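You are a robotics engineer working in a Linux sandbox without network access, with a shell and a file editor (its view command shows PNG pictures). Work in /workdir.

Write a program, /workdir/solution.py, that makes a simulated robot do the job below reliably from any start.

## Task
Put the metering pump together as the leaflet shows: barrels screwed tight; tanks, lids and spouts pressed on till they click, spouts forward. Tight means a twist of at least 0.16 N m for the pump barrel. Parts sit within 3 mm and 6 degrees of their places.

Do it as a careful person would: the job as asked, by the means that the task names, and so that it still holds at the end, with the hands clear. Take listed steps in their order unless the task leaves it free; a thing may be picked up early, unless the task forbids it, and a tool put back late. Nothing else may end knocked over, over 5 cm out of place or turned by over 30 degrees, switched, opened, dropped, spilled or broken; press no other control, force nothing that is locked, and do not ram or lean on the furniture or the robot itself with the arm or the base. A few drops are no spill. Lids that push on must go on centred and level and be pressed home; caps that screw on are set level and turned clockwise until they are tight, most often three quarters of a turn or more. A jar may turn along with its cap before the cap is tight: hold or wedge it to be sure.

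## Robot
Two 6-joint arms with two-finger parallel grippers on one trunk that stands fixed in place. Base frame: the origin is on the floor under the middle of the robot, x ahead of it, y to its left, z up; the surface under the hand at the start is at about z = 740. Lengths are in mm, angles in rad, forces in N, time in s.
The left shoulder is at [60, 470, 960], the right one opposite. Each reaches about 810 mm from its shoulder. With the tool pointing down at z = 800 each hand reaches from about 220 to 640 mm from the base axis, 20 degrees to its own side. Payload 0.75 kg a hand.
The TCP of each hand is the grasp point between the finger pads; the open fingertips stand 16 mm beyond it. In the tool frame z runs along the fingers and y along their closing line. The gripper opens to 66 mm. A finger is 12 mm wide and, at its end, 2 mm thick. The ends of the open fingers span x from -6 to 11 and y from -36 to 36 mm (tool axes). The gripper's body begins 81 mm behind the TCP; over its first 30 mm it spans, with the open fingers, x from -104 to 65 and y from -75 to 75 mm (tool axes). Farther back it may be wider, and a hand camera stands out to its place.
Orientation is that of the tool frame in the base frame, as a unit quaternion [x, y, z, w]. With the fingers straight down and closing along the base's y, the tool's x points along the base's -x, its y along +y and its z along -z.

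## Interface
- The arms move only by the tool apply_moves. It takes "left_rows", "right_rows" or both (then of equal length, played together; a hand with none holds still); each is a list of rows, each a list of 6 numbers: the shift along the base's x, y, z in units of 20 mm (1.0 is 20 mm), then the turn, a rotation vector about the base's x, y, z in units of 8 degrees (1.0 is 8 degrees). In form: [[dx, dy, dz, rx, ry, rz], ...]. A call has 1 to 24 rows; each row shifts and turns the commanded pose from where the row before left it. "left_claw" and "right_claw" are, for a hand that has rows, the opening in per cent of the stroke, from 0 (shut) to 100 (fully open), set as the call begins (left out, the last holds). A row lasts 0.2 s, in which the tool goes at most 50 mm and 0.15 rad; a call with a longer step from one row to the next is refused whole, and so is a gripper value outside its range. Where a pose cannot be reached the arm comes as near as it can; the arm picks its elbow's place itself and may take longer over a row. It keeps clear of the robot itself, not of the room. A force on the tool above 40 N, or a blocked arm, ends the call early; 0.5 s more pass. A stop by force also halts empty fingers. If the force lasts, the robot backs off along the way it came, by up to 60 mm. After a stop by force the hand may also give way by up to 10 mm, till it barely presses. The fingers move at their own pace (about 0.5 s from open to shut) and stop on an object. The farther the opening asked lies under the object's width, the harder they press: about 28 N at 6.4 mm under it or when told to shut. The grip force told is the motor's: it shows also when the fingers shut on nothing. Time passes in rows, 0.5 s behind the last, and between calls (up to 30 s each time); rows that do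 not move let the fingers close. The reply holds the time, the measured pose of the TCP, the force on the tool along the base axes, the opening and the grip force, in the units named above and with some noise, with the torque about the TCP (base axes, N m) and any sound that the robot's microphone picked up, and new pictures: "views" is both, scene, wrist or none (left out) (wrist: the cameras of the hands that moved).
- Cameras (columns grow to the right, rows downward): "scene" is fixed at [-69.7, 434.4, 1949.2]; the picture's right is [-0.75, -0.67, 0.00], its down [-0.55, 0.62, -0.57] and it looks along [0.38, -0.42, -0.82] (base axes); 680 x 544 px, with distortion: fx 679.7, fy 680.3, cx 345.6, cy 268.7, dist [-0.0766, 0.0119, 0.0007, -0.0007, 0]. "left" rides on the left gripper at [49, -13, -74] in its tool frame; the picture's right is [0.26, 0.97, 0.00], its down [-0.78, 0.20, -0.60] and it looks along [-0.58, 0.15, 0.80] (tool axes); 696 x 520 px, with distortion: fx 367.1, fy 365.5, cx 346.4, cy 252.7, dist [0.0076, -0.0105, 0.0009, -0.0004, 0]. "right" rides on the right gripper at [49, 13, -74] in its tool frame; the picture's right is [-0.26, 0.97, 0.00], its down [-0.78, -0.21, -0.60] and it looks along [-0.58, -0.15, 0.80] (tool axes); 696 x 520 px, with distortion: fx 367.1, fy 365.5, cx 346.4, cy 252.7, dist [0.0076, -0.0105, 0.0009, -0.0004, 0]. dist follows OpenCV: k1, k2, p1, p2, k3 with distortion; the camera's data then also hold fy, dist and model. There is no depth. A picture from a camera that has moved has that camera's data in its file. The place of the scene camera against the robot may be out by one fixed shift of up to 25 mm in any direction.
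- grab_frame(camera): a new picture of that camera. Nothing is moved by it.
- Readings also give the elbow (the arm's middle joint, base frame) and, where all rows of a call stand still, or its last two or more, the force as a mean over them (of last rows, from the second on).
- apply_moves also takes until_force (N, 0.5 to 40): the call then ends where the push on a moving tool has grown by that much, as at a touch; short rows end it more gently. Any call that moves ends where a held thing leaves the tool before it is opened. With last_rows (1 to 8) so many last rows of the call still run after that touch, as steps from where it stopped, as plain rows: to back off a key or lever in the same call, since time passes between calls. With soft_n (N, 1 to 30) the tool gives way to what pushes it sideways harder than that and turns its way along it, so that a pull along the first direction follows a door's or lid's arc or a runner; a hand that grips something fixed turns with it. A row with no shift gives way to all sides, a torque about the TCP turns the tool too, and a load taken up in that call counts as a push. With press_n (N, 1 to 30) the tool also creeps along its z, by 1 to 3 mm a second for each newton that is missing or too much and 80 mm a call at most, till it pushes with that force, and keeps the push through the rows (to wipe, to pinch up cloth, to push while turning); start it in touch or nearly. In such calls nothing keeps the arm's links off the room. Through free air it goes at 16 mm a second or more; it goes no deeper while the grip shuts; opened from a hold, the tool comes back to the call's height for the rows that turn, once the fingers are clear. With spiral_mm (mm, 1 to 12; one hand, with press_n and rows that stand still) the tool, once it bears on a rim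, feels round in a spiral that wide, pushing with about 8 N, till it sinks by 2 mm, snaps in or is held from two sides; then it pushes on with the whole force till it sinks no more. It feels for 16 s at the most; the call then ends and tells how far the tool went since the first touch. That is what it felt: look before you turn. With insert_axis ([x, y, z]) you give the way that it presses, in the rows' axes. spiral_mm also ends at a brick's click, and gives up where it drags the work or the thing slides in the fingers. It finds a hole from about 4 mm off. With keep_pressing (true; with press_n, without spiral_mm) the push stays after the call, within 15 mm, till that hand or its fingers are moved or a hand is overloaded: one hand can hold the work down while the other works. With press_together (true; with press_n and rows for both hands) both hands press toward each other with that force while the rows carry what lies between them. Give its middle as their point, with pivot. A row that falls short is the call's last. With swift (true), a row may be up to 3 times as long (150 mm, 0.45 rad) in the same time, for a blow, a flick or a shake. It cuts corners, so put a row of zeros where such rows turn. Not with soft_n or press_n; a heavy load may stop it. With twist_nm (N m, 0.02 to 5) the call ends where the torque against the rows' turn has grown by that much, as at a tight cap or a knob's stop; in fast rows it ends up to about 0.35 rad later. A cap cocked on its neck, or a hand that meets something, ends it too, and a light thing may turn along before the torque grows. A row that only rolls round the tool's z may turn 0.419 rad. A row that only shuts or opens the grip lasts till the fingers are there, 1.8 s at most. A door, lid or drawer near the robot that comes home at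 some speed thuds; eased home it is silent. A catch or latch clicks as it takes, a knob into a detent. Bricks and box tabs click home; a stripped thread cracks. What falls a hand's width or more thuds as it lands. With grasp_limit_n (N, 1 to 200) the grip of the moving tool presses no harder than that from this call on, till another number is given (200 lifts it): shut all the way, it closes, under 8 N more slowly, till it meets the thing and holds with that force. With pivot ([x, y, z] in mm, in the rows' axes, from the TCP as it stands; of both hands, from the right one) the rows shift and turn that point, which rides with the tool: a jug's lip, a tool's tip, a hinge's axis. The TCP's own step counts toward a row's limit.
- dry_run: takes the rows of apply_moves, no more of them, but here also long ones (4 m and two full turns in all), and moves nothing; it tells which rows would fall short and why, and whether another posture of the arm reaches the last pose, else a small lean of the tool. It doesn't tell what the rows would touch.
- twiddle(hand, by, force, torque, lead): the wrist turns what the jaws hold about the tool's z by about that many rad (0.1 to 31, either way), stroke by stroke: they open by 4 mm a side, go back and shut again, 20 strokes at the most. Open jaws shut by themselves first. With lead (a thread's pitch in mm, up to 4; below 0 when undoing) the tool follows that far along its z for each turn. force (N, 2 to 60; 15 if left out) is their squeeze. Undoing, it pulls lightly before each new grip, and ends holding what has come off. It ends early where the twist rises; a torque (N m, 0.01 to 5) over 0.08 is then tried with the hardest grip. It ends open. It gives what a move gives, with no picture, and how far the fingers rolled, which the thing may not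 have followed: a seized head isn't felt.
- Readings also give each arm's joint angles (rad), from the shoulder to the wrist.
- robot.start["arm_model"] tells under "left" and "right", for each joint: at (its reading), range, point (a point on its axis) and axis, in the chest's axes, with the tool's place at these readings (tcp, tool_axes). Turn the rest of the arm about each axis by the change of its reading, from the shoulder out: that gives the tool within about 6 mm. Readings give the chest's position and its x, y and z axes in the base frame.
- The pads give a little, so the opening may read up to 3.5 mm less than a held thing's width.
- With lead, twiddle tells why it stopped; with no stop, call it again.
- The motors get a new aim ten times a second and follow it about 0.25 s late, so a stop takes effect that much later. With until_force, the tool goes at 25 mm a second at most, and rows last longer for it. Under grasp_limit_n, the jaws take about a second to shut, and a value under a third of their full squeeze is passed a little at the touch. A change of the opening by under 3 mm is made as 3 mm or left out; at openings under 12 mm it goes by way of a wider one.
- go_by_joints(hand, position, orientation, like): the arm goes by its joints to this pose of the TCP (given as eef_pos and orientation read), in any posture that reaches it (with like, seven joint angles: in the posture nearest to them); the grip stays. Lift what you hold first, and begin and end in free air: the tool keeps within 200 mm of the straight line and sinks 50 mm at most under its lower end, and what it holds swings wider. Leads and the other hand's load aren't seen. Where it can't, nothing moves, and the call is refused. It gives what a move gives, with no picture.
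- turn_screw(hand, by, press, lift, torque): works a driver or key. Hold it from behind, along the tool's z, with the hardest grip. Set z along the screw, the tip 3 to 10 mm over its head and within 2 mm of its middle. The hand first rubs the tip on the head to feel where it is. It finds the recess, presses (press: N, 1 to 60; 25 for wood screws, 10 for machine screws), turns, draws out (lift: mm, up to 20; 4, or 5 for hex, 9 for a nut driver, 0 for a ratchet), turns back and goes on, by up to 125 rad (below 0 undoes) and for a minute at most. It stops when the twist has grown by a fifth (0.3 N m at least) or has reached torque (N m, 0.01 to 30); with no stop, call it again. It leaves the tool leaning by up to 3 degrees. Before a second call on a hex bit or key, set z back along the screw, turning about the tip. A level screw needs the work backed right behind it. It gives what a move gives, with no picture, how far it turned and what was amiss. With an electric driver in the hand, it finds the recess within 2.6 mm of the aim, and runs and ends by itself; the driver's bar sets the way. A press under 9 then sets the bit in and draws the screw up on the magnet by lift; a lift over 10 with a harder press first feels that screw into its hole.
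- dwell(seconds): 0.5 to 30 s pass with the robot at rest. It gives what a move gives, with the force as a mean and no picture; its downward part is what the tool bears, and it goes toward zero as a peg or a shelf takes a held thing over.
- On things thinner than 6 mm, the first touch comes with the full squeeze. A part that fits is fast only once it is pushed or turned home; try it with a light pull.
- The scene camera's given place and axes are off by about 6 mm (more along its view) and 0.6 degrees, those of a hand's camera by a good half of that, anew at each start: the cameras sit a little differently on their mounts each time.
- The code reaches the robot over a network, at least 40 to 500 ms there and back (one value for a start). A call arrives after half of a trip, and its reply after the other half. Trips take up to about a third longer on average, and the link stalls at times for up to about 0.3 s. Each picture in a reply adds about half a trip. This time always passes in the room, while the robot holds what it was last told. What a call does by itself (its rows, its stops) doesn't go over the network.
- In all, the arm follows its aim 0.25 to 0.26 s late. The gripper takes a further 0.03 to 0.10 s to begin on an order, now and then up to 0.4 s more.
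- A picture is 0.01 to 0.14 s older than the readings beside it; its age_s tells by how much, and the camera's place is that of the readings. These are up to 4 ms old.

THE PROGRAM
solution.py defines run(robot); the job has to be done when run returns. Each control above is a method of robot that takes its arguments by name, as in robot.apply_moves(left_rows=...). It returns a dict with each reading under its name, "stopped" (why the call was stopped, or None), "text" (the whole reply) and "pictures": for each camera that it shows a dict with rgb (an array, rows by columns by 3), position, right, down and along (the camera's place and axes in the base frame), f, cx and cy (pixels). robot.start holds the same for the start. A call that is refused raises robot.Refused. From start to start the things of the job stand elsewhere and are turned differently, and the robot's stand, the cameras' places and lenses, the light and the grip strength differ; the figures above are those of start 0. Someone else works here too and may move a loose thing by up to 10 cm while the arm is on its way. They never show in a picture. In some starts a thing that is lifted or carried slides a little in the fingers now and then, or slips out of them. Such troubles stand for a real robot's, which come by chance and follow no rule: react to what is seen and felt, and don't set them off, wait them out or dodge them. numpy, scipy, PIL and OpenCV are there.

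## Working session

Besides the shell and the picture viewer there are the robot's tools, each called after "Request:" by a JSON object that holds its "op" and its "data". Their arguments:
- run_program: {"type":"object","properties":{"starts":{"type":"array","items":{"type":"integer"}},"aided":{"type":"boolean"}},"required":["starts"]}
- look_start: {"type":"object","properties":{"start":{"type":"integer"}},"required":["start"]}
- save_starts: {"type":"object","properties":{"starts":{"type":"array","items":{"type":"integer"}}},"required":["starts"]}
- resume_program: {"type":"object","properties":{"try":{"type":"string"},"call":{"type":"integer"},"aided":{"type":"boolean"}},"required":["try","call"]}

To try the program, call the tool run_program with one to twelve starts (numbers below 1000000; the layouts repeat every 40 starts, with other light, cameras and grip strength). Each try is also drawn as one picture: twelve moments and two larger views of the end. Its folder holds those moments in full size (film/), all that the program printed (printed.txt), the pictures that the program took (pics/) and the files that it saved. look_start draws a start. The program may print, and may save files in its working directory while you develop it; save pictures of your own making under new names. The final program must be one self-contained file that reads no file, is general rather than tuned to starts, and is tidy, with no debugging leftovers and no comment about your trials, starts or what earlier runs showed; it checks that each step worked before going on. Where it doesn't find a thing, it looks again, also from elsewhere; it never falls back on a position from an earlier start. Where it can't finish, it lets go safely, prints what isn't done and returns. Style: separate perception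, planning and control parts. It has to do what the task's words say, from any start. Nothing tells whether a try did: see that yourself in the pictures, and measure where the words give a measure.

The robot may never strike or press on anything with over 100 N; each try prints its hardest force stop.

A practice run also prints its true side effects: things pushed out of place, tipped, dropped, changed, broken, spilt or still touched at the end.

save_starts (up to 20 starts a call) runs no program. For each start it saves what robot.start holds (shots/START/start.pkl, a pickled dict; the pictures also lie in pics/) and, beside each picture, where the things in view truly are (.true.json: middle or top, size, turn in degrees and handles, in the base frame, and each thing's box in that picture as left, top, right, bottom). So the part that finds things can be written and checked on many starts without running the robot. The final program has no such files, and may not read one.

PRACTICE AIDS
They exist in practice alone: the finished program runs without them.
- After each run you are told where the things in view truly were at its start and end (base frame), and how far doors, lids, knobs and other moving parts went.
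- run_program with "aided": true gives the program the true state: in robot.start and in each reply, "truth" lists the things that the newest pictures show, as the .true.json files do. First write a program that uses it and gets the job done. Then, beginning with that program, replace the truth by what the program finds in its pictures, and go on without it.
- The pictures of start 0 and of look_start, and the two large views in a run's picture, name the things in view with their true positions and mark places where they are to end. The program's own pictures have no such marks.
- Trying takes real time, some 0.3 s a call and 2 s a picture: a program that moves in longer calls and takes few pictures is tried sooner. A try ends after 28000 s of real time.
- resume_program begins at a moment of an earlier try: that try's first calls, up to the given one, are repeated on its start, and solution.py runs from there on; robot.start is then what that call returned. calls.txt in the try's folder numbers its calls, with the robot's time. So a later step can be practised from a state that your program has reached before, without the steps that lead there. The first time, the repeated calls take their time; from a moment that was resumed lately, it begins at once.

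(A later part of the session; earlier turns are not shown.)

```bash
cd /workdir; cat src/c2_world.py src/i_lookout.py src/d2_tracking.py
```

```text
from c_vision import *
# =============================================================================================
# What is known of the table
# =============================================================================================


@dataclass(eq=False)
class Part:
    kind: Kind
    pose: np.ndarray = None     # None while it is in a hand or has not been found
    side: int = None            # where on the pump it has been mounted: 1 left, -1 right, 0 middle
    last: np.ndarray = None     # where it was when it went missing
    shaken: bool = False        # it has clicked home, but may since have come off its catch

    @property
    def body(self):
        return self.kind.shape, self.pose

    @property
    def centre(self):
        return move(self.pose, self.kind.shape.centre)

    @property
    def mounted(self):
        return self.side is not None

    @property
    def found_again(self):
        """Whether it went missing and then turned up in the same place."""
        return self.last is not None and np.linalg.norm(self.centre - self.last) < 6

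    def lose(self):
        self.last, self.pose, self.side, self.shaken = self.centre, None, None, False


class World:
    """Poses are in the frame that the pump base had when it was first seen."""

    def __init__(self):
        self.base, self.base_astray = pose(), False
        self.leaflet = (LEAFLET_ROOM, pose([205, 0, TABLE_TOP], rot_y(LEAFLET_LEAN)))
        self.parts = [Part(kind) for step in LEAFLET_STEPS for kind in step]
        self.holders = []       # the rack and the pegs

    def bodies(self, *without):
        placed = [part.body for part in self.parts + self.holders if part.pose is not None and part not in without]
        return [(BASE, self.base), (BOARD, pose()), (TABLE, pose()), self.leaflet] + placed

    def move_base(self, T):
        for part in self.parts:
            if part.mounted:
                part.pose = T @ inverse(self.base) @ part.pose
        self.base = T

    def loosen(self, point):
        """A catch has let go near a point. Spouts there have to be put on anew, tanks and lids to be pressed again."""
        covered = [tank for lid in self.parts if lid.kind.family == "lid" and (lid.mounted or lid.shaken)
                   for tank in self.supports(lid.kind, SIDES[lid.kind.colour])]
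        for part in self.parts:
            if part.mounted and part.kind.family in CLICKING and part not in covered \
                    and np.linalg.norm(part.centre - point) < 110:
                part.side, part.shaken = None, part.kind is not SPOUT

    def loose_parts(self, near=0 * Z, within=np.inf):
        return [part for part in self.parts if part.pose is not None and not part.mounted
                and np.linalg.norm(part.centre - near) < within]

    def supports(self, kind, side):
        """The mounted parts that a part goes on; none for one that goes on the base."""
        below = {"lid": "tank", "piston": "barrel", "yoke": "piston"}.get(kind.family)
        return [part for part in self.parts if part.mounted and part.kind.family == below and side in (0, part.side)]

    def seat(self, kind, side):
        """The pose in which a part is home."""
        supports = self.supports(kind, side)
        if not supports:
            socket = {"barrel": BOSS, "spout": NIPPLE}.get(kind.family, SPIGOT)
            return self.base @ pose([*socket * [1, side], kind.seat])
        mouths = [move(part.pose, Z * (kind.seat + kind.entry)) for part in supports]
        across = (mouths[0] - mouths[1]) * supports[0].side if len(mouths) > 1 else self.base[:3, 1]
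        return pose(np.mean(mouths, 0) - Z * kind.entry, rot_z(math.atan2(-across[0], across[1])))

    def may_hold(self, part, T):
        """Whether a catch or a thread of the pump may hold a part that is in a pose."""
        kind = part.kind
        if kind.family != "barrel":
            return part.mounted or part.shaken
        away = (T - self.seat(kind, SIDES[kind.colour]))[:3, 3]
        return part.mounted or math.hypot(*away[:2]) < 3 and away[2] < kind.catch + 1.5 and tilt_of(T) < 0.15

    def open_steps(self):
        """The parts that are still missing on the pump, step by step of the leaflet, as (kind, side)."""
        done = [(part.kind, part.side) for part in self.parts]
        steps = [[task for task in zip(step, (1, -1) if len(step) > 1 else (0,)) if task not in done]
                 for step in LEAFLET_STEPS]
        return [step for step in steps if step]
from h_hands import *
# =============================================================================================
# Control: looking around
# =============================================================================================

TABLE_HEIGHT = 740.0
BASE_VIEWS = ((360, 0, 15), (300, -75, 10), (300, 75, 10), (270, 0, 40), (300, 35, -15), (230, -35, 25),
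              (330, 45, 30), (330, -45, 30), (260, 0, 10))      # distance, turn, pitch
SEARCH_ORDER = ("tank", "lid", "barrel", "rack", "piston", "yoke", "spout", "strainer", "peg")
CLEARLY = 0.55      # merit of a find that needs no nearer look


class Lookout:
    """Takes the cameras where they have to be to find the base and the parts."""

    def __init__(self, robot, hands, world):
        self.robot, self.hands, self.world = robot, hands, world
        self.searches = 0

    def survey(self):
        """Finds the base, calibrates both arms on it, and finds the leaflet and the parts."""
        world, views = self.world, []
        self._anchor_world()
        for arm in self.hands.arms:
            views += self._calibrate(arm) + self._scan(arm, 0)
        leaflet = search_leaflet(views)
        trace('  leaflet', round(leaflet.share, 2), leaflet.pose[:3, 3]) #dev
        if leaflet.share > 0.3:
            world.leaflet = LEAFLET, leaflet.pose
        holders = [Part(RACK), Part(PEG), Part(PEG)]
        for part in sorted(world.parts + holders, key=lambda part: SEARCH_ORDER.index(part.kind.family)):
            if self._find(part, views) and part in holders:
                world.holders.append(part)
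        self.find_missing(world.parts)

    def _find(self, part, views):
        """Looks for a part in some views. Where it is not made out well, nearer views are added to them."""
        places = []
        while True:
            find = find_thing(views, part.kind, self.world.bodies(part), part.last is not None)
            part.pose = find.pose
            if part.pose is None:
                return False
            if find.merit > CLEARLY or part.kind.colour == WOOD or len(places) > 2 \
                    or any(np.linalg.norm(part.centre - place) < 25 for place in places):
                return True
            places.append(part.centre)
            views += self._around(part.centre, 0, 240)

    def _overviews(self):
        """Views in the robot's frame that may show the base."""
        pictures, arms = self.robot.start["pictures"], self.hands.arms
        for arm in arms:
            arm.follow(sweep(arm.q, arm.parked))
        for picture in (self.robot.grab_frame(camera="scene")["pictures"]["scene"], *pictures.values()):
            yield View(picture, camera_pose(picture), Lighting())
        for arm, y in itertools.product(arms, (150, 0)):
            arm.follow(sweep(arm.q, arm.kinematics.solve(pose([330, math.copysign(y, arm.origin[1]), 1020], DOWN))))
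            view = arm.look()
            arm.follow(sweep(arm.q, arm.parked))
            yield view

    def _anchor_world(self):
        for view in self._overviews():
            score, base = search_base(view, TABLE_HEIGHT - TABLE_TOP + PLATE_TOP, np.array([480, 0]), 330,
                                      np.radians(np.arange(-180, 180, 6)))
            trace('  overview', round(score, 2), base[:3, 3], yaw_of(base)) #dev
            if score > 0.55:
                for arm in self.hands.arms:
                    arm.kinematics = Kinematics(inverse(base) @ arm.kinematics.shoulder, arm.kinematics.mount)
                return
        raise Trouble("the pump base was not found")

    def _calibrate(self, arm):
        """Shows the base to an arm's camera from several sides; gives the views."""
        kinematics, shots = arm.kinematics, []
        for distance, turn, pitch in BASE_VIEWS:
            view = len(kinematics.sightings) < 6 and self.hands.look_at(arm, PLATE_TOP * Z, distance, turn, pitch)
            if not view:
                continue
            shots.append((view, arm.q))
            guess = pose()
            if len(kinematics.sightings) < 4:
                guess = search_base(view, PLATE_TOP, np.zeros(2), 90, np.radians(np.arange(-12, 13, 3)))[1]
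            fit = fit_pose([view], BASE, guess, spread(30, 8), [(BOARD, guess)], (25, 16, 10, 6, 4, 3, 3))
            trace('  sighting', arm.hand, round(fit.share, 2), difference(fit.pose, pose()) * [1, 1, 1, 57, 57, 57]) #dev
            if fit.share > 0.6:
                kinematics.learn(arm.q, inverse(view.camera) @ fit.pose, fit.information)
        if len(kinematics.sightings) < 3:
            raise Trouble(f"the {arm.hand} camera did not make out the pump base")
        for view, q in shots:
            view.camera = kinematics.camera(q)
        return [view for view, _ in shots]

    def _scan(self, arm, turn):
        """Views of an arm's half of the board."""
        side = math.copysign(1, arm.origin[1])
        targets = ((-60, 180), (-60, 360), (40, 360), (40, 180), (170, 180), (170, 360))
        return [view for x, y in targets
                if (view := self.hands.look_at(arm, np.array([x, side * y, 20]), 340, turn, 5))]

    def _nearer_arm(self, point):
        return min(self.hands.arms, key=lambda arm: np.linalg.norm(arm.kinematics.shoulder[:3, 3] - point))

    def _around(self, point, turn, distance=320):
        """Views of one place from several sides."""
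        arm = self._nearer_arm(point)
        return [view for more, pitch in ((-55, 15), (0, 30), (0, -5), (55, 15))
                if (view := self.hands.look_at(arm, point * [1, 1, 0] + 20 * Z, distance, turn + more, pitch))]

    def find_missing(self, parts):
        """Looks for each of some parts whose place is not known: where it was, then all over the board."""
        for part in parts:
            if part.pose is not None:
                continue
            self.searches += 1
            turn = 20 * (self.searches % 3 - 1)
            if part.last is not None and self._find(part, self._around(part.last, turn)):
                continue
            for more in (40, -40):
                views = [view for arm in self.hands.arms for view in self._scan(arm, turn + more)]
                if self._find(part, views + self._around(0 * Z, turn + more)):
                    break

    def find_base_again(self):
        """For a base that has been moved."""
        for view in self._around(self.world.base[:3, 3], 0):
            score, guess = search_base(view, PLATE_TOP, self.world.base[:2, 3], 130, np.radians(np.arange(-45, 46, 3)))
            fit = fit_pose([view], BASE, guess, spread([8, 8, 1], [0.2, 0.2, 4]), [(BOARD, pose())], (16, 10, 6, 4, 3))
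            if fit.share > 0.5:
                self.world.move_base(fit.pose)
                self.world.base_astray = False
                return

    def inspect(self, part, visit):
        """Makes sure, from above, that a part and its neighbours are still in their places."""
        arm, R = visit.arm, visit.tool[:3, :3]
        out = part.centre - arm.kinematics.shoulder[:3, 3]
        turn = wrap(math.atan2(-R[1, 0], -R[0, 0]) - math.atan2(out[1], out[0]))
        view = self.hands.look_at(arm, part.centre, 250, math.degrees(turn), 10)
        for other in self.world.loose_parts(part.centre, 200) if view else []:
            if not other.found_again and self._astray(view, other, [4, 4, 1], 7):
                other.lose()
                raise Trouble(f"the {other.kind.name} is no longer where it was")

    def check_pump(self):
        """Makes sure that the outer parts are still on; one that does not show there is looked for on the board."""
        hands, world = self.hands, self.world
        views = [view for arm in hands.arms if (view := hands.look_at(arm, move(world.base, [-10, 0, 90]), 260, 0, 25))]
        for part in world.parts:
            if part.kind.family in ("lid", "yoke", "spout") and all(self._astray(view, part, 2, 5) for view in views):
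                around = [view for arm in hands.arms for view in self._scan(arm, 0)] + self._around(0 * Z, 0)
                if (fallen := find_thing(around, part.kind, world.bodies(), True).pose) is not None:
                    part.pose, part.side = fallen, None
                    raise Trouble(f"the {part.kind.name} has come off")

    def _astray(self, view, part, doubt, limit):
        """Whether a view shows that a part has left its place."""
        fit, merit = refit(view, part, self.world.bodies(part), doubt, [1, 1, 3])
        away = np.linalg.norm((fit.pose - part.pose)[:3, 3])
        return merit is not None and (merit < 0.14 or away > limit and merit > 0.4)
from d_finding import *
# =============================================================================================
# Perception: keeping track of things in single views
# =============================================================================================


def loosened(prior, kind, T, turn):
    """A prior that lets a part which is not round also turn about its own axis, by about so many degrees."""
    free = np.r_[0, 0, 0, T[:3, 2]] * math.radians(turn) * (not kind.round)
    return np.linalg.inv(np.linalg.inv(prior) + np.outer(free, free))


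def fit_any_turn(view, kind, start, prior, others, reaches=(12, 8, 5, 3, 3)):
    """Fits a part that may also have turned a little about its own axis."""
    prior = loosened(prior, kind, start, 4)
    return max((fit_pose([view], kind.shape, start, prior, others, reaches, start @ pose(R=rot_z(turn)))
                for turn in np.radians([0] if kind.round else [0, -3, 3, -7, 7, -11, 11])), key=worth)


def refit(view, part, others, shift, turn):
    """Fits a part near its known pose. Gives the fit, and its merit if enough of the part should show."""
    fit = fit_any_turn(view, part.kind, part.pose, spread(shift, turn), others, (16, 10, 6, 4, 3, 3))
    merit = fit.share * math.sqrt(likeness([view], part.kind, fit.pose, others, unseen=0.6))
    shows = fit.expected > 12 and view.sees(view.project(part.centre))
    trace('   refit',part.kind.name,round(merit,2),round(fit.share,2),round(fit.expected),shows,difference(fit.pose,part.pose)*[1,1,1,57,57,57]) #dev
    return fit, merit if shows else None


def fit_base(view, start, others, doubt):
    """Fits the pump base near a pose that is known to about doubt (mm); None if it is not there."""
    for size, reaches in ((doubt, (8, 5, 3, 3)), (8, (25, 16, 10, 6, 4, 3))):
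        fit = fit_pose([view], BASE, start, spread([size, size, doubt / 2], np.array([doubt, doubt, 2 * size]) * 0.13),
                       others, reaches)
        trace('   base',round(fit.share,2),round(fit.found),difference(fit.pose,start)*[1,1,1,57,57,57]) #dev
        if fit.share > 0.45:
            return fit.pose
        if fit.expected < 60:
            return start
    return None


def fit_turn(views, part, others):
    """Fits a mounted part that may point anywhere. Each view is set right by the base, the first of the others."""
    base = others[0][1]
    for view in views:
        if (seen := fit_base(view, base, others[1:] + [part.body], 1.0)) is not None:
            view.camera = base @ inverse(seen) @ view.camera
    prior = spread(0.5, [0.4, 0.4, 3])
    return max((fit_pose(views, part.kind.shape, part.pose @ pose(R=rot_z(turn)), prior, others, (6, 3, 3))
                for turn in np.radians([*range(-20, 21, 4), *range(28, 336, 8)])), key=worth)


def fit_held(view, kind, start, pads, others):
    """Fits a held part that may have slid down, swung or turned between the pads, whose frame is given.

    Gives the fit and whether the part has left the pose in which it was held.
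    """
    closing = pads[:3, 1]
    down = unit(-Z + closing * closing[2])
    frame = pose(pads[:3, 3], np.c_[np.cross(closing, down), closing, down])

    def fit_from(T, play, reaches=(12, 8, 5, 3, 3), guess=None):
        prior = loosened(spread_about(T, frame, [play, 0.4, 2.5], [0.8, 5 * play, 0.8]), kind, T, 2.5 * play)
        return fit_pose([view], kind.shape, T, prior, others, reaches, guess)

    steady = fit_from(start, 0.5)
    slides, turns = (range(0, 30, 5), [0]) if kind.round else ((0, 5, 10), (0, -4.5, 4.5, -9, 9, -14, 14))
    trials = [shifted(turned(start @ pose(R=rot_z(turn)), from_rotvec(closing * swing), pads[:3, 3]), down * slide)
              for slide in slides for swing in np.radians(np.arange(-40, 41, 8)) for turn in np.radians(turns)]
    rough = sorted(((fit_from(T, 1.2, (14, 7)), T) for T in trials), key=lambda pair: -worth(pair[0]))
    moved = max((fit_from(T, 1.2, (8, 5, 3, 3), fit.pose) for fit, T in rough[:8]), key=worth)
    trace('   held',round(steady.share,2),round(steady.found),difference(steady.pose,start)*[1,1,1,57,57,57],'| moved',round(moved.share,2),round(moved.found),difference(moved.pose,start)*[1,1,1,57,57,57]) #dev
    return (moved, True) if worth(moved) > 1.3 * worth(steady) + 2 else (steady, False)


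def fit_standing(view, kind, start, height, doubt, others):
    """Fits a held part whose origin is known to be at a height, which tells its distance from the camera."""
    ray = start[:3, 3] - view.eye
    start = shifted(start, ray / ray[2] * (height - start[2, 3]))
    return fit_any_turn(view, kind, start, spread([1.5, 1.5, doubt], 1.2), others)


def outline_near(view, camera, bodies, others, point):
    """How much of some bodies' outlines would show near a point if a view's camera were elsewhere."""
    view, total = copy.copy(view), 0.0
    view.camera = camera
    for shape, T in bodies:
        outline = visible_outline(view, shape, T, [body for body in others if body[1] is not T])
        total += outline.weight @ np.exp(-0.5 * ((move(T, outline.points) - point) ** 2).sum(1) / 35 ** 2)
    return total
```

```bash
cd /workdir; cat src/f2_plan.py src/f_space.py
```

```text
from f_space import *
# =============================================================================================
# Planning: grasps and transfers
# =============================================================================================

FULL_OPENING, PAD_MIDDLE, GRAZE = 66.0, 2.5, 3.0
RESCUE_COST = 10.0
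LEAST_SWING = math.radians(45)      # of a stroke that screws a barrel in
TURNS = np.array([pose(R=rot_z(angle)) for angle in np.radians(np.arange(0, 360, 15))])


@dataclass(eq=False)
class Grasp:
    tool: np.ndarray        # in the part's frame
    pads: np.ndarray        # where they press, in tool axes
    width: float
    opening: float          # of the fingers on their way to and from the part
    back: np.ndarray        # how the open hand draws back to be clear of the part, in tool axes
    cost: float
    rescue: bool = False    # with the fingertips; only to bring a fallen part to a rest
    graze: float = 0.0      # how much nearer than is usual they may come to the ground

    def standoff(self, tool):
        return tool @ pose(self.back)


@dataclass(eq=False)
class Station:
    """Where a part can be taken or left, in any of some poses that are as good as one another."""
    poses: np.ndarray
    lift: float             # how far straight up the part has to go from there
    swing: float = 0.0      # how far clockwise the hand has to be able to turn it there
    cost: float = 0.0
    side: int = None        # of the pump, if this is a seat

    def stages(self, part_poses, grasp_tools):
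        """The tool's poses while it holds the part here."""
        tools = part_poses @ grasp_tools
        turns = np.linspace(0, -self.swing, 4)[1:] if self.swing else []
        return [tools, pose(Z * self.lift) @ tools] + [part_poses @ pose(R=rot_z(a)) @ grasp_tools for a in turns]


def same_poses(kind, T):
    """The poses that cannot be told from one."""
    return T @ (TURNS if kind.round else TURNS[::12] if kind is YOKE else TURNS[:1])


def seat_station(world, part, side):
    kind, seat = part.kind, world.seat(part.kind, side)
    lift = Space(world.bodies(part)).lift(kind.shape, seat, kind.entry + 9)
    return Station(same_poses(kind, seat), lift, LEAST_SWING * (kind.family == "barrel"), side=side)


def rest_stations(world, part, ups):
    """Where a part can be left for a while on the free board, with one of some directions up."""
    kind, space, spots = part.kind, Space(world.bodies(part)), []
    for up in ups:
        if up is Z:
            step, attitudes = (48, kind.resting(Z, 30)) if kind is SPOUT else (32, kind.resting(Z, 20)[:9])
            spots += itertools.product(range(-117, 180, step), range(-288, 289, step), attitudes)
        else:
            spots += itertools.product(range(-70, 150, 70), range(-315, 316, 70), kind.resting(up, 30))
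    poses = (shifted(attitude, [x, y, 0]) for x, y, attitude in spots)
    return [Station(same_poses(kind, T), 20, cost=2 + (tilt_of(T) > 1 or kind.family == "piston")) for T in poses
            if (np.abs(move(T, kind.shape.surface)[:, :2] - [35, 0]) < [160, 430]).all()
            and space.part_clearance(kind.shape, shifted(T, Z * 19)) > 13.5]


def steady_ups(kind, T):
    """A part may be left upright and, if it is not upright now, on its nearest side."""
    side = max((up for up in kind.ups if abs(up[2]) < 0.5), key=lambda up: T[2, :3] @ up)
    return [Z] if tilt_of(T) < 0.7 else [Z, side]


def way_back(points, least, directions):
    """An opening, and a shift in one of some directions, that free the hand from a part's points; or None."""
    for opening, direction in itertools.product(np.minimum(least + np.array([0, 3, 8, 16]), FULL_OPENING), directions):
        for distance in range(0, 130, 10):
            gap = min(hand_distances(points - direction * distance, opening))
            if gap > 18:
                return opening, direction * distance
            if gap < 3.5:
                break
    return None


def sight_cost(kind, azimuth, pitch):
    """The camera sees a held part best from below, and a spout's turn when its outlet is near but not in front."""
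    cost = pitch ** 2 + 1.5 * min(max(-pitch, 0), 0.6)
    if kind is SPOUT:
        cost += 3 * math.sin(azimuth) ** 2 + 3 * (math.cos(azimuth) > 0.7 and -0.1 < pitch < 0.55)
    return cost


def grasps_at(kind, height, width, depth, play, azimuths, pitches, cost):
    """The grasps at one place of a part, with the fingers closing across its axis, that the hand has room for."""
    surface, pads = kind.shape.surface, np.array([PAD_MIDDLE, 0, depth])
    blurred = surface if kind.round else np.vstack([surface @ rot_z(-0.06), surface @ rot_z(0.06)])
    for azimuth, pitch in itertools.product(np.radians([0] if kind.round else azimuths), np.radians(pitches)):
        attitude = hand_attitudes([azimuth], [pitch])[0]
        tool = pose(Z * height - attitude @ pads, attitude)
        fingers, palm = hand_distances(move(inverse(tool), blurred), width)
        directions = [unit(-attitude[:, 2] * [1, 0, 1]) @ attitude] * (math.cos(azimuth) > 0.9) + [-Z]
        if fingers > -0.8 and palm > 6 and (way := way_back(move(inverse(tool), surface), width + play, directions)):
            yield Grasp(tool, pads, width, *way, cost + sight_cost(kind, azimuth, pitch))


@functools.cache
def grasps_of(kind):
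    azimuths = [-11, -6, 6, 11, *range(0, 360, 15)]
    pitches = ([*range(-170, 181, 10), 35, 45, 55] if kind.round
               else [-45, -30, -15, 0, 15, 25, 35, 42, 50, 60, 75, 90, 110, 125])
    return [grasp for rank, grip in enumerate(kind.grips)
            for grasp in grasps_at(kind, *grip, kind.play, azimuths, pitches, 0.5 * rank)]


@functools.cache
def rescues_of(kind):
    pitches = [*range(30, 151, 15), *range(-150, -29, 15)] if kind.round else range(30, 151, 20)
    return [replace(grasp, rescue=True, graze=GRAZE) for rank, place in enumerate(kind.rescues)
            for grasp in grasps_at(kind, *place, 15.5, 8, range(0, 360, 15), pitches, RESCUE_COST + rank)]


def reach_costs(kinematics, station, grasps):
    """For each grasp and each pose of the station, how awkward it is to reach (inf if it cannot be)."""
    stages = station.stages(station.poses[None], np.array([grasp.tool for grasp in grasps])[:, None])
    stages.append(stages[0] @ np.array([pose(grasp.back) for grasp in grasps])[:, None])
    postures = kinematics.solve(np.array(stages))
    lowest = (stages[0][..., 2, :3] @ PALM.corners.T).min(-1) + stages[0][..., 2, 3]
    steady = (np.abs(postures - postures[0]) < 1.2 + station.swing).all((0, 3))
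    fit = np.array([[station.side is None or not grasp.rescue] for grasp in grasps])
    return np.where(fit & steady & (lowest > TABLE_TOP), posture_cost(postures).max(0), np.inf)


def crowding_cost(kinematics, space, stages):
    """How tight it is for the hand in some poses, each with an opening (inf if it would touch)."""
    cost = 0.0
    for tool, opening in stages:
        q, (fingers, palm) = kinematics.solve(tool), space.hand_clearances(tool, opening)
        palm = min(palm, deck_gap(q) + 4)
        if fingers < 2 or palm < 7 or space.forearm_clearance(*kinematics.links(q)[1:]) < 10:
            return np.inf
        cost = max(cost, ramp(-fingers, -8, 0) + 2 * ramp(-palm, -20, -5))
    return cost


@dataclass
class Visit:
    """An arm with a grasp at a station."""
    arm: object
    grasp: Grasp
    station: Station
    pose: np.ndarray        # of the part

    @property
    def tool(self):
        return self.pose @ self.grasp.tool

    @property
    def stages(self):
        """The poses that the hand goes through here, with its widest opening in each."""
        tool, lifted, *swung = self.station.stages(self.pose, self.grasp.tool)
        wide = shifted(tool, Z * self.grasp.graze * (self.station.side is None)), self.grasp.standoff(tool), *swung
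        return [(T, self.grasp.opening) for T in wide] + [(lifted, self.grasp.width)]

    @property
    def failures(self):
        """How often a step went wrong with this hand in nearly the same pose."""
        nearly = np.repeat([25, 0.3], 3)
        return sum(np.linalg.norm(difference(self.tool, tool) / nearly) < 1 for tool in self.arm.failed)

    def clearance(self, space):
        kinematics = self.arm.kinematics
        return min(space.clearance(kinematics, kinematics.solve(tool), opening) for tool, opening in self.stages)


@dataclass
class Way:
    visits: list            # taking and leaving, in turn
    cost: float


class Transfer:
    """Finds how to bring a part to a goal, setting it down on the way where one grasp will not do."""

    def __init__(self, arms, grasps, space, held=None):
        self.space, self.held = space, held
        self.grasps = {arm: grasps + ([held[1]] if held and held[0] is arm else []) for arm in arms}
        self.holds = [(arm, grasp) for arm in arms for grasp in self.grasps[arm]]
        self.grasp_costs = np.array([grasp.cost for _, grasp in self.holds])
        self.stations, self.costs, self.best, self.checked = [], [], np.zeros((0, len(self.holds))), set()

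    def plan(self, start, goal, find_rests):
        """The part's best way, or None. The longer it searches, the more a better way has to gain."""
        self._add([start, goal])
        if self.held:
            self.best[0] = [0 if hold == self.held else np.inf for hold in self.holds]
        best = Way([], np.inf)
        for stops in range(3):
            if best.cost < 4.5 * stops:
                break
            if stops == 1:
                self._add(find_rests())
            gain = 0.0
            while (chain := self._cheapest_chain(stops, best.cost - gain)):
                cost, links = chain
                cost += sum(self._confirm(*link) for link in links[bool(self.held):])
                if cost < best.cost:
                    best = Way([self._visit(*link) for link in links], cost)
                gain += 0.004
        return best if best.visits else None

    def _add(self, stations):
        costs = [np.vstack([reach_costs(arm.kinematics, station, grasps) for arm, grasps in self.grasps.items()])
                 for station in stations]
        self.stations += stations
        self.costs += costs
        self.best = np.vstack([self.best] + [cost.min(1) for cost in costs])

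    def _cheapest_chain(self, stops, limit):
        """Its cost as far as it is known, and pairs of indices (station, hold) for each taking and leaving."""
        rests = self.best[2:]
        if stops and not len(rests):
            return None
        to_go, levels = self.best[1] + self.grasp_costs, []
        for _ in range(stops):
            leave = rests + to_go
            arrive = rests + (leave.min(1) + [station.cost for station in self.stations[2:]])[:, None]
            levels.insert(0, (arrive, leave))
            to_go = arrive.min(0) + self.grasp_costs
        hold = (self.best[0] + to_go).argmin()
        cost, links = self.best[0][hold] + to_go[hold], [(0, hold)]
        for arrive, leave in levels:
            rest = arrive[:, hold].argmin()
            links += [(rest + 2, hold), (rest + 2, hold := leave[rest].argmin())]
        return (cost, links + [(1, hold)]) if cost < limit else None

    def _visit(self, station, hold):
        place = self.stations[station]
        return Visit(*self.holds[hold], place, place.poses[self.costs[station][hold].argmin()])

    def _confirm(self, station, hold):
        """Adds crowding and failures to the cheapest ways to make a visit; gives how much its cost has risen."""
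        costs, before = self.costs[station][hold], self.best[station, hold]
        while (key := (station, hold, costs.argmin())) not in self.checked and np.isfinite(costs.min()):
            self.checked.add(key)
            visit = self._visit(station, hold)
            costs[key[2]] += 0.7 * visit.failures ** 2 + crowding_cost(visit.arm.kinematics, self.space, visit.stages)
        self.best[station, hold] = costs.min()
        return costs.min() - before if np.isfinite(before) else np.inf


def plan_way(arms, world, part, goal, held=None, ignoring=(), direct=False):
    """The best way to a goal for a part that stands somewhere or is held by (arm, grasp); or None."""
    kind, space = part.kind, Space(world.bodies(part, *ignoring))
    now = held[0].tool @ inverse(held[1].tool) if held else part.pose
    start = Station(same_poses(kind, now), space.lift(kind.shape, now, 25))
    grasps = grasps_of(kind) + (rescues_of(kind) if not held and tilt_of(now) > 0.5 else [])
    return Transfer(arms, grasps, space, held).plan(
        start, goal, lambda: [] if direct else rest_stations(world, part, steady_ups(kind, now)))


def plan_rest(arms, world, part, near, held=None, suits=lambda station: True):
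    """The best way to one of the suitable rests that are nearest to a point; or None.

    A held part that cannot be brought to a steady pose is put down as it hangs.
    """
    now = held[0].tool @ inverse(held[1].tool) if held else part.pose
    for ups in [steady_ups(part.kind, now)] + [[now[2, :3]]] * bool(held):
        stations = sorted(rest_stations(world, part, ups), key=lambda rest: np.linalg.norm(rest.poses[0, :3, 3] - near))
        ways = (plan_way(arms, world, part, station, held, direct=True) for station in stations if suits(station))
        if found := list(itertools.islice(filter(None, ways), 20)):
            return min(found, key=lambda way: way.cost)
    return None


def plan_room(arms, world, part, goal):
    """The loose part that is most in another's way, and a way for it to a rest where it is not; or None."""
    loose = [other for other in world.loose_parts()
             if other is not part and other.kind.family != "piston" and not other.shaken]
    wanted = plan_way(arms, world, part, goal, ignoring=loose)
    if not wanted or not loose:
        return None

    def room(shape, T):
        space = Space([(shape, T)])
        return min(min(visit.clearance(space), space.part_clearance(part.kind.shape, visit.pose))
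                   for visit in wanted.visits)

    blocker = min(loose, key=lambda other: room(*other.body))
    way = plan_rest(arms, world, blocker, blocker.centre, suits=lambda s: room(blocker.kind.shape, s.poses[0]) > 30)
    return way and (blocker, way)


def socket_viewpoint(kinematics, view, hover, opening, load, supports, bodies, mouth):
    """A tool pose above or beside a hovering one, from which most of a socket shows past the held part."""
    space, best = Space(bodies), (-np.inf, shifted(hover, 16 * Z))
    out = unit(-hover[:3, 0] * [1, 1, 0])
    for up, ahead, aside in itertools.product((16, 45), (0, -25, 25, -50, 50), (0, -45, 45)):
        shift = ahead * out + aside * np.cross(Z, out)
        tools = [shifted(hover, up * Z + share * shift) for share in (0, 0.5, 1)]
        postures = kinematics.solve(np.array(tools))
        if in_range(postures).all() and min(space.clearance(kinematics, q, opening, load) for q in postures) > 16:
            others = bodies + [(load[0], tools[-1] @ load[1])]
            shows = outline_near(view, tools[-1] @ kinematics.mount, supports, others, mouth)
            best = max(best, (shows * (1 - (up + np.linalg.norm(shift)) / 170), tools[-1]), key=itemgetter(0))
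    return best[1]
from e_kinematics import *
# =============================================================================================
# Planning: clearance and paths
# =============================================================================================


def box_corners(low, high):
    return np.array(list(itertools.product(*zip(low, high))), float)


class Hulls:
    """Convex pieces of the hand's half with y above 0; the other half is their mirror image."""

    def __init__(self, pieces):
        planes = [np.unique(ConvexHull(corners).equations.round(4), axis=0) for corners in pieces]
        self.corners, self.planes = np.vstack(pieces), np.vstack(planes)
        self.starts = np.cumsum([0] + [len(p) for p in planes[:-1]])

    def distance(self, points):
        beyond = self.planes[:, :3] @ points.T + self.planes[:, 3:]
        return np.maximum.reduceat(beyond, self.starts).min(initial=np.inf)


FINGERS = Hulls([*FINGER, np.array([(-34, 7, -62), (27, 9, -55), (27, 26, -55), (-28, 26, -62),
                                    *box_corners((-24, 10, -81), (22, 30, -80))])])
PALM = Hulls([box_corners((-23, -75, -104), (23, 75, -78)),
              box_corners((-30, -28, -215), (28, 28, -100)),
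              np.vstack([box_corners((44, -25, -94), (66, 25, -72)), box_corners((20, -8, -108), (24, 8, -92))]),
              np.vstack([box_corners((-104, -24, -135), (-60, 24, -86)),
                         box_corners((-26, -18, -152), (-22, 18, -122))])])
FOREARM_RADIUS, WRIST_RADIUS = 38.0, 50.0
DECK_EDGE = np.array([120.0, -130.0])       # x and z of the front edge of the robot's deck, from a shoulder


def hand_distances(points, opening):
    """How far points in tool axes are from the fingers and from the rest of the hand."""
    points = points[(np.abs(points - [-20, 0, -100]) < [130, 115, 155]).all(1)]
    points[:, 1] = np.abs(points[:, 1])
    return FINGERS.distance(points - Y * opening / 2), PALM.distance(points)


def deck_gap(q):
    """How far the wrist and the hand are from the deck that the arms stand on."""
    joints, _, tool = arm_chain(q)
    beyond = np.vstack([joints[-1], tool[:3, 3], move(tool, PALM.corners)])[:, ::2] - DECK_EDGE
    gaps = np.linalg.norm(np.maximum(beyond, 0), axis=1) + np.minimum(beyond.max(1), 0)
    return min(gaps[0] - WRIST_RADIUS, gaps.min())


class Space:
    """The things that a hand has to keep clear of."""

    FAR = 35.0

    def __init__(self, bodies):
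        self.points = np.vstack([move(T, shape.surface) for shape, T in bodies])
        boxes = [(inverse(T), low, high) for shape, T in bodies for low, high in zip(shape.low, shape.high)]
        self.frames, self.low, self.high = (np.reshape([box[k] for box in boxes], size)
                                            for k, size in enumerate(((-1, 4, 4), (-1, 3), (-1, 3))))

    def _box_distance(self, points):
        local = self.frames[:, :3, :3] @ points.T + self.frames[:, :3, 3:]
        return np.maximum(self.low[..., None] - local, local - self.high[..., None]).max(1).min(initial=np.inf)

    def hand_clearances(self, tool, opening):
        """Clearance of the fingers and of the rest of the hand."""
        distances = hand_distances(move(inverse(tool), self.points), opening)
        corners = FINGERS.corners + Y * opening / 2
        corners = np.vstack([corners, corners * [1, -1, 1]]), PALM.corners
        return [min(d, self._box_distance(move(tool, c)), self.FAR) for d, c in zip(distances, corners)]

    def part_clearance(self, shape, T):
        local = move(inverse(T), self.points)
        local = local[((local - shape.centre) ** 2).sum(1) < (shape.bound + self.FAR) ** 2]
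        return min(shape.distance(local).min(initial=self.FAR), self._box_distance(move(T, shape.surface[::2])))

    def forearm_clearance(self, elbow, wrist):
        span, out = elbow - wrist, self.points - wrist
        along = np.clip(out @ span / (span @ span), 0, 1)
        return min(np.linalg.norm(out - along[:, None] * span, axis=1).min(),
                   self._box_distance(wrist[None])) - FOREARM_RADIUS

    def clearance(self, kinematics, q, opening, load=None, floor=-np.inf):
        """Clearance of the arm in a posture, also over a floor; load is a held shape and its pose in tool axes."""
        tool = kinematics.tool(q)
        outermost = [PALM.corners, [(0, side * opening / 2, 16) for side in (1, -1)]]
        gaps = [*self.hand_clearances(tool, opening), self.forearm_clearance(*kinematics.links(q)[1:]),
                deck_gap(q) + 15]
        if load:
            outermost.append(move(load[1], load[0].surface[::4]))
            gaps.append(self.part_clearance(load[0], tool @ load[1]))
        return min(*gaps, move(tool, np.vstack(outermost))[:, 2].min() - floor)

    def lift(self, shape, T, least):
        """How far straight up a shape has to go to be clear."""
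        return next((up for up in np.arange(least, 70, 4) if self.part_clearance(shape, shifted(T, Z * up)) > 8), least)


def line(kinematics, start, end, step=8.0):
    """Postures along the straight way between two tool poses; None if it leaves the arm's reach."""
    change = difference(end, start)
    count = int(max(np.linalg.norm(change[:3]), 200 * np.linalg.norm(change[3:])) / step) + 1
    path = kinematics.solve(np.array([displaced(start, change * (k + 1) / count) for k in range(count)]))
    return path if in_range(path, -0.04).all() and np.abs(np.diff(path, axis=0)).max(initial=0) < 0.5 else None


def sweep(start, end, step=35.0):
    """Postures between two postures, about a step (mm) apart at the hand."""
    count = int(np.linalg.norm((end - start) * [600, 600, 450, 220, 220, 200]) / step) + 1
    return np.linspace(start, end, count + 1)[1:]


def route(kinematics, space, start, end, opening, load=None):
    """Postures to sweep through for a clear way from start to end, over all loose parts if it can be; or None."""

    def gap(q, floor=-np.inf):
        return space.clearance(kinematics, q, opening, load, floor)

    def clear(first, last, margin, floor=-np.inf):
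        return all(gap(q, floor) > margin for q in sweep(first, last, 15.0)[:-1])

    def exits(q):
        """Ways out of a posture, up or back, with what they cost."""
        tool, margin, found = kinematics.tool(q), min(gap(q) - 3, 12), [(0, q)]
        inward = unit((kinematics.shoulder - tool)[:3, 3] * [1, 1, 0])
        ways = (Z, 0), (-tool[:3, 2], 20), (unit(Z + inward / 2), 30), (unit(Z + inward), 40), (inward, 80)
        for way, extra in ways:
            last = q
            for distance in (40, 80, 120, 160, 210):
                via = kinematics.solve(shifted(tool, way * distance))
                if not (in_range(via) and clear(last, via, margin) and gap(via) > margin):
                    break
                found.append((distance + extra, via))
                last = via
        return found

    if min(gap(start, HEADROOM), gap(end, HEADROOM)) > 20 and clear(start, end, 20, HEADROOM):
        return [end]
    ends = exits(start), exits(end)
    for margin, floor in ((20, HEADROOM), (20, -np.inf), (11, -np.inf)):
        pairs = itertools.product(*([way for way in ways if gap(way[1], floor) > margin] for ways in ends))
        for (out, first), (back, last) in sorted(pairs, key=lambda pair: pair[0][0] + pair[1][0])[:150]:
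            if clear(first, last, margin, floor):
                return [first] * (out > 0) + [last] + [end] * (back > 0)
    return None


def hand_attitudes(azimuths, pitches):
    """Tool axes that lean from straight down by each pitch toward each azimuth."""
    return np.array([rot_z(azimuth) @ rot_y(-pitch) @ DOWN for azimuth in azimuths for pitch in pitches])


def straightness(q):
    """0 for a well bent elbow and wrist, and 1 for each of them that is straight."""
    return ramp(q[..., 2], 0.85, 0.4) ** 2 + ramp(q[..., 4], 0.7, 0.2) ** 2


def posture_cost(q):
    """Low for postures in the middle of the ranges, with the wrist little twisted."""
    return np.where(in_range(q), 0.5 * q[..., 3] ** 2 + 0.12 * q[..., 5] ** 2 + 3 * straightness(q), np.inf)


def viewpoint(kinematics, space, target, distance, opening, load=None, turn=0.0, pitch=0.0):
    """A clear posture from which the camera sees a target beside the fingers; or None.

    The hand is as nearly as it can be turned and pitched as asked against the arm's plane.
    """
    out = target - kinematics.shoulder[:3, 3]
    turns, pitches = np.radians(np.arange(-120, 121, 15)), np.radians(np.arange(-30, 61, 7.5))
    tools = np.tile(pose(), (len(turns) * len(pitches), 1, 1))
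    tools[:, :3, :3] = hand_attitudes(math.atan2(out[1], out[0]) + turns, pitches)
    spot = move(kinematics.mount, unit(np.array([0, -0.33, 1])) * distance)
    tools[:, :3, 3] = target - tools[:, :3, :3] @ spot
    postures = kinematics.solve(tools)
    cost = 0.3 * posture_cost(postures) + (2 * (turns[:, None] - turn) ** 2 + 6 * (pitches - pitch) ** 2).ravel()
    for k in np.argsort(cost)[:np.isfinite(cost).sum()]:
        if space.clearance(kinematics, postures[k], opening, load, HEADROOM) > 24:
            return postures[k]
    return None
```

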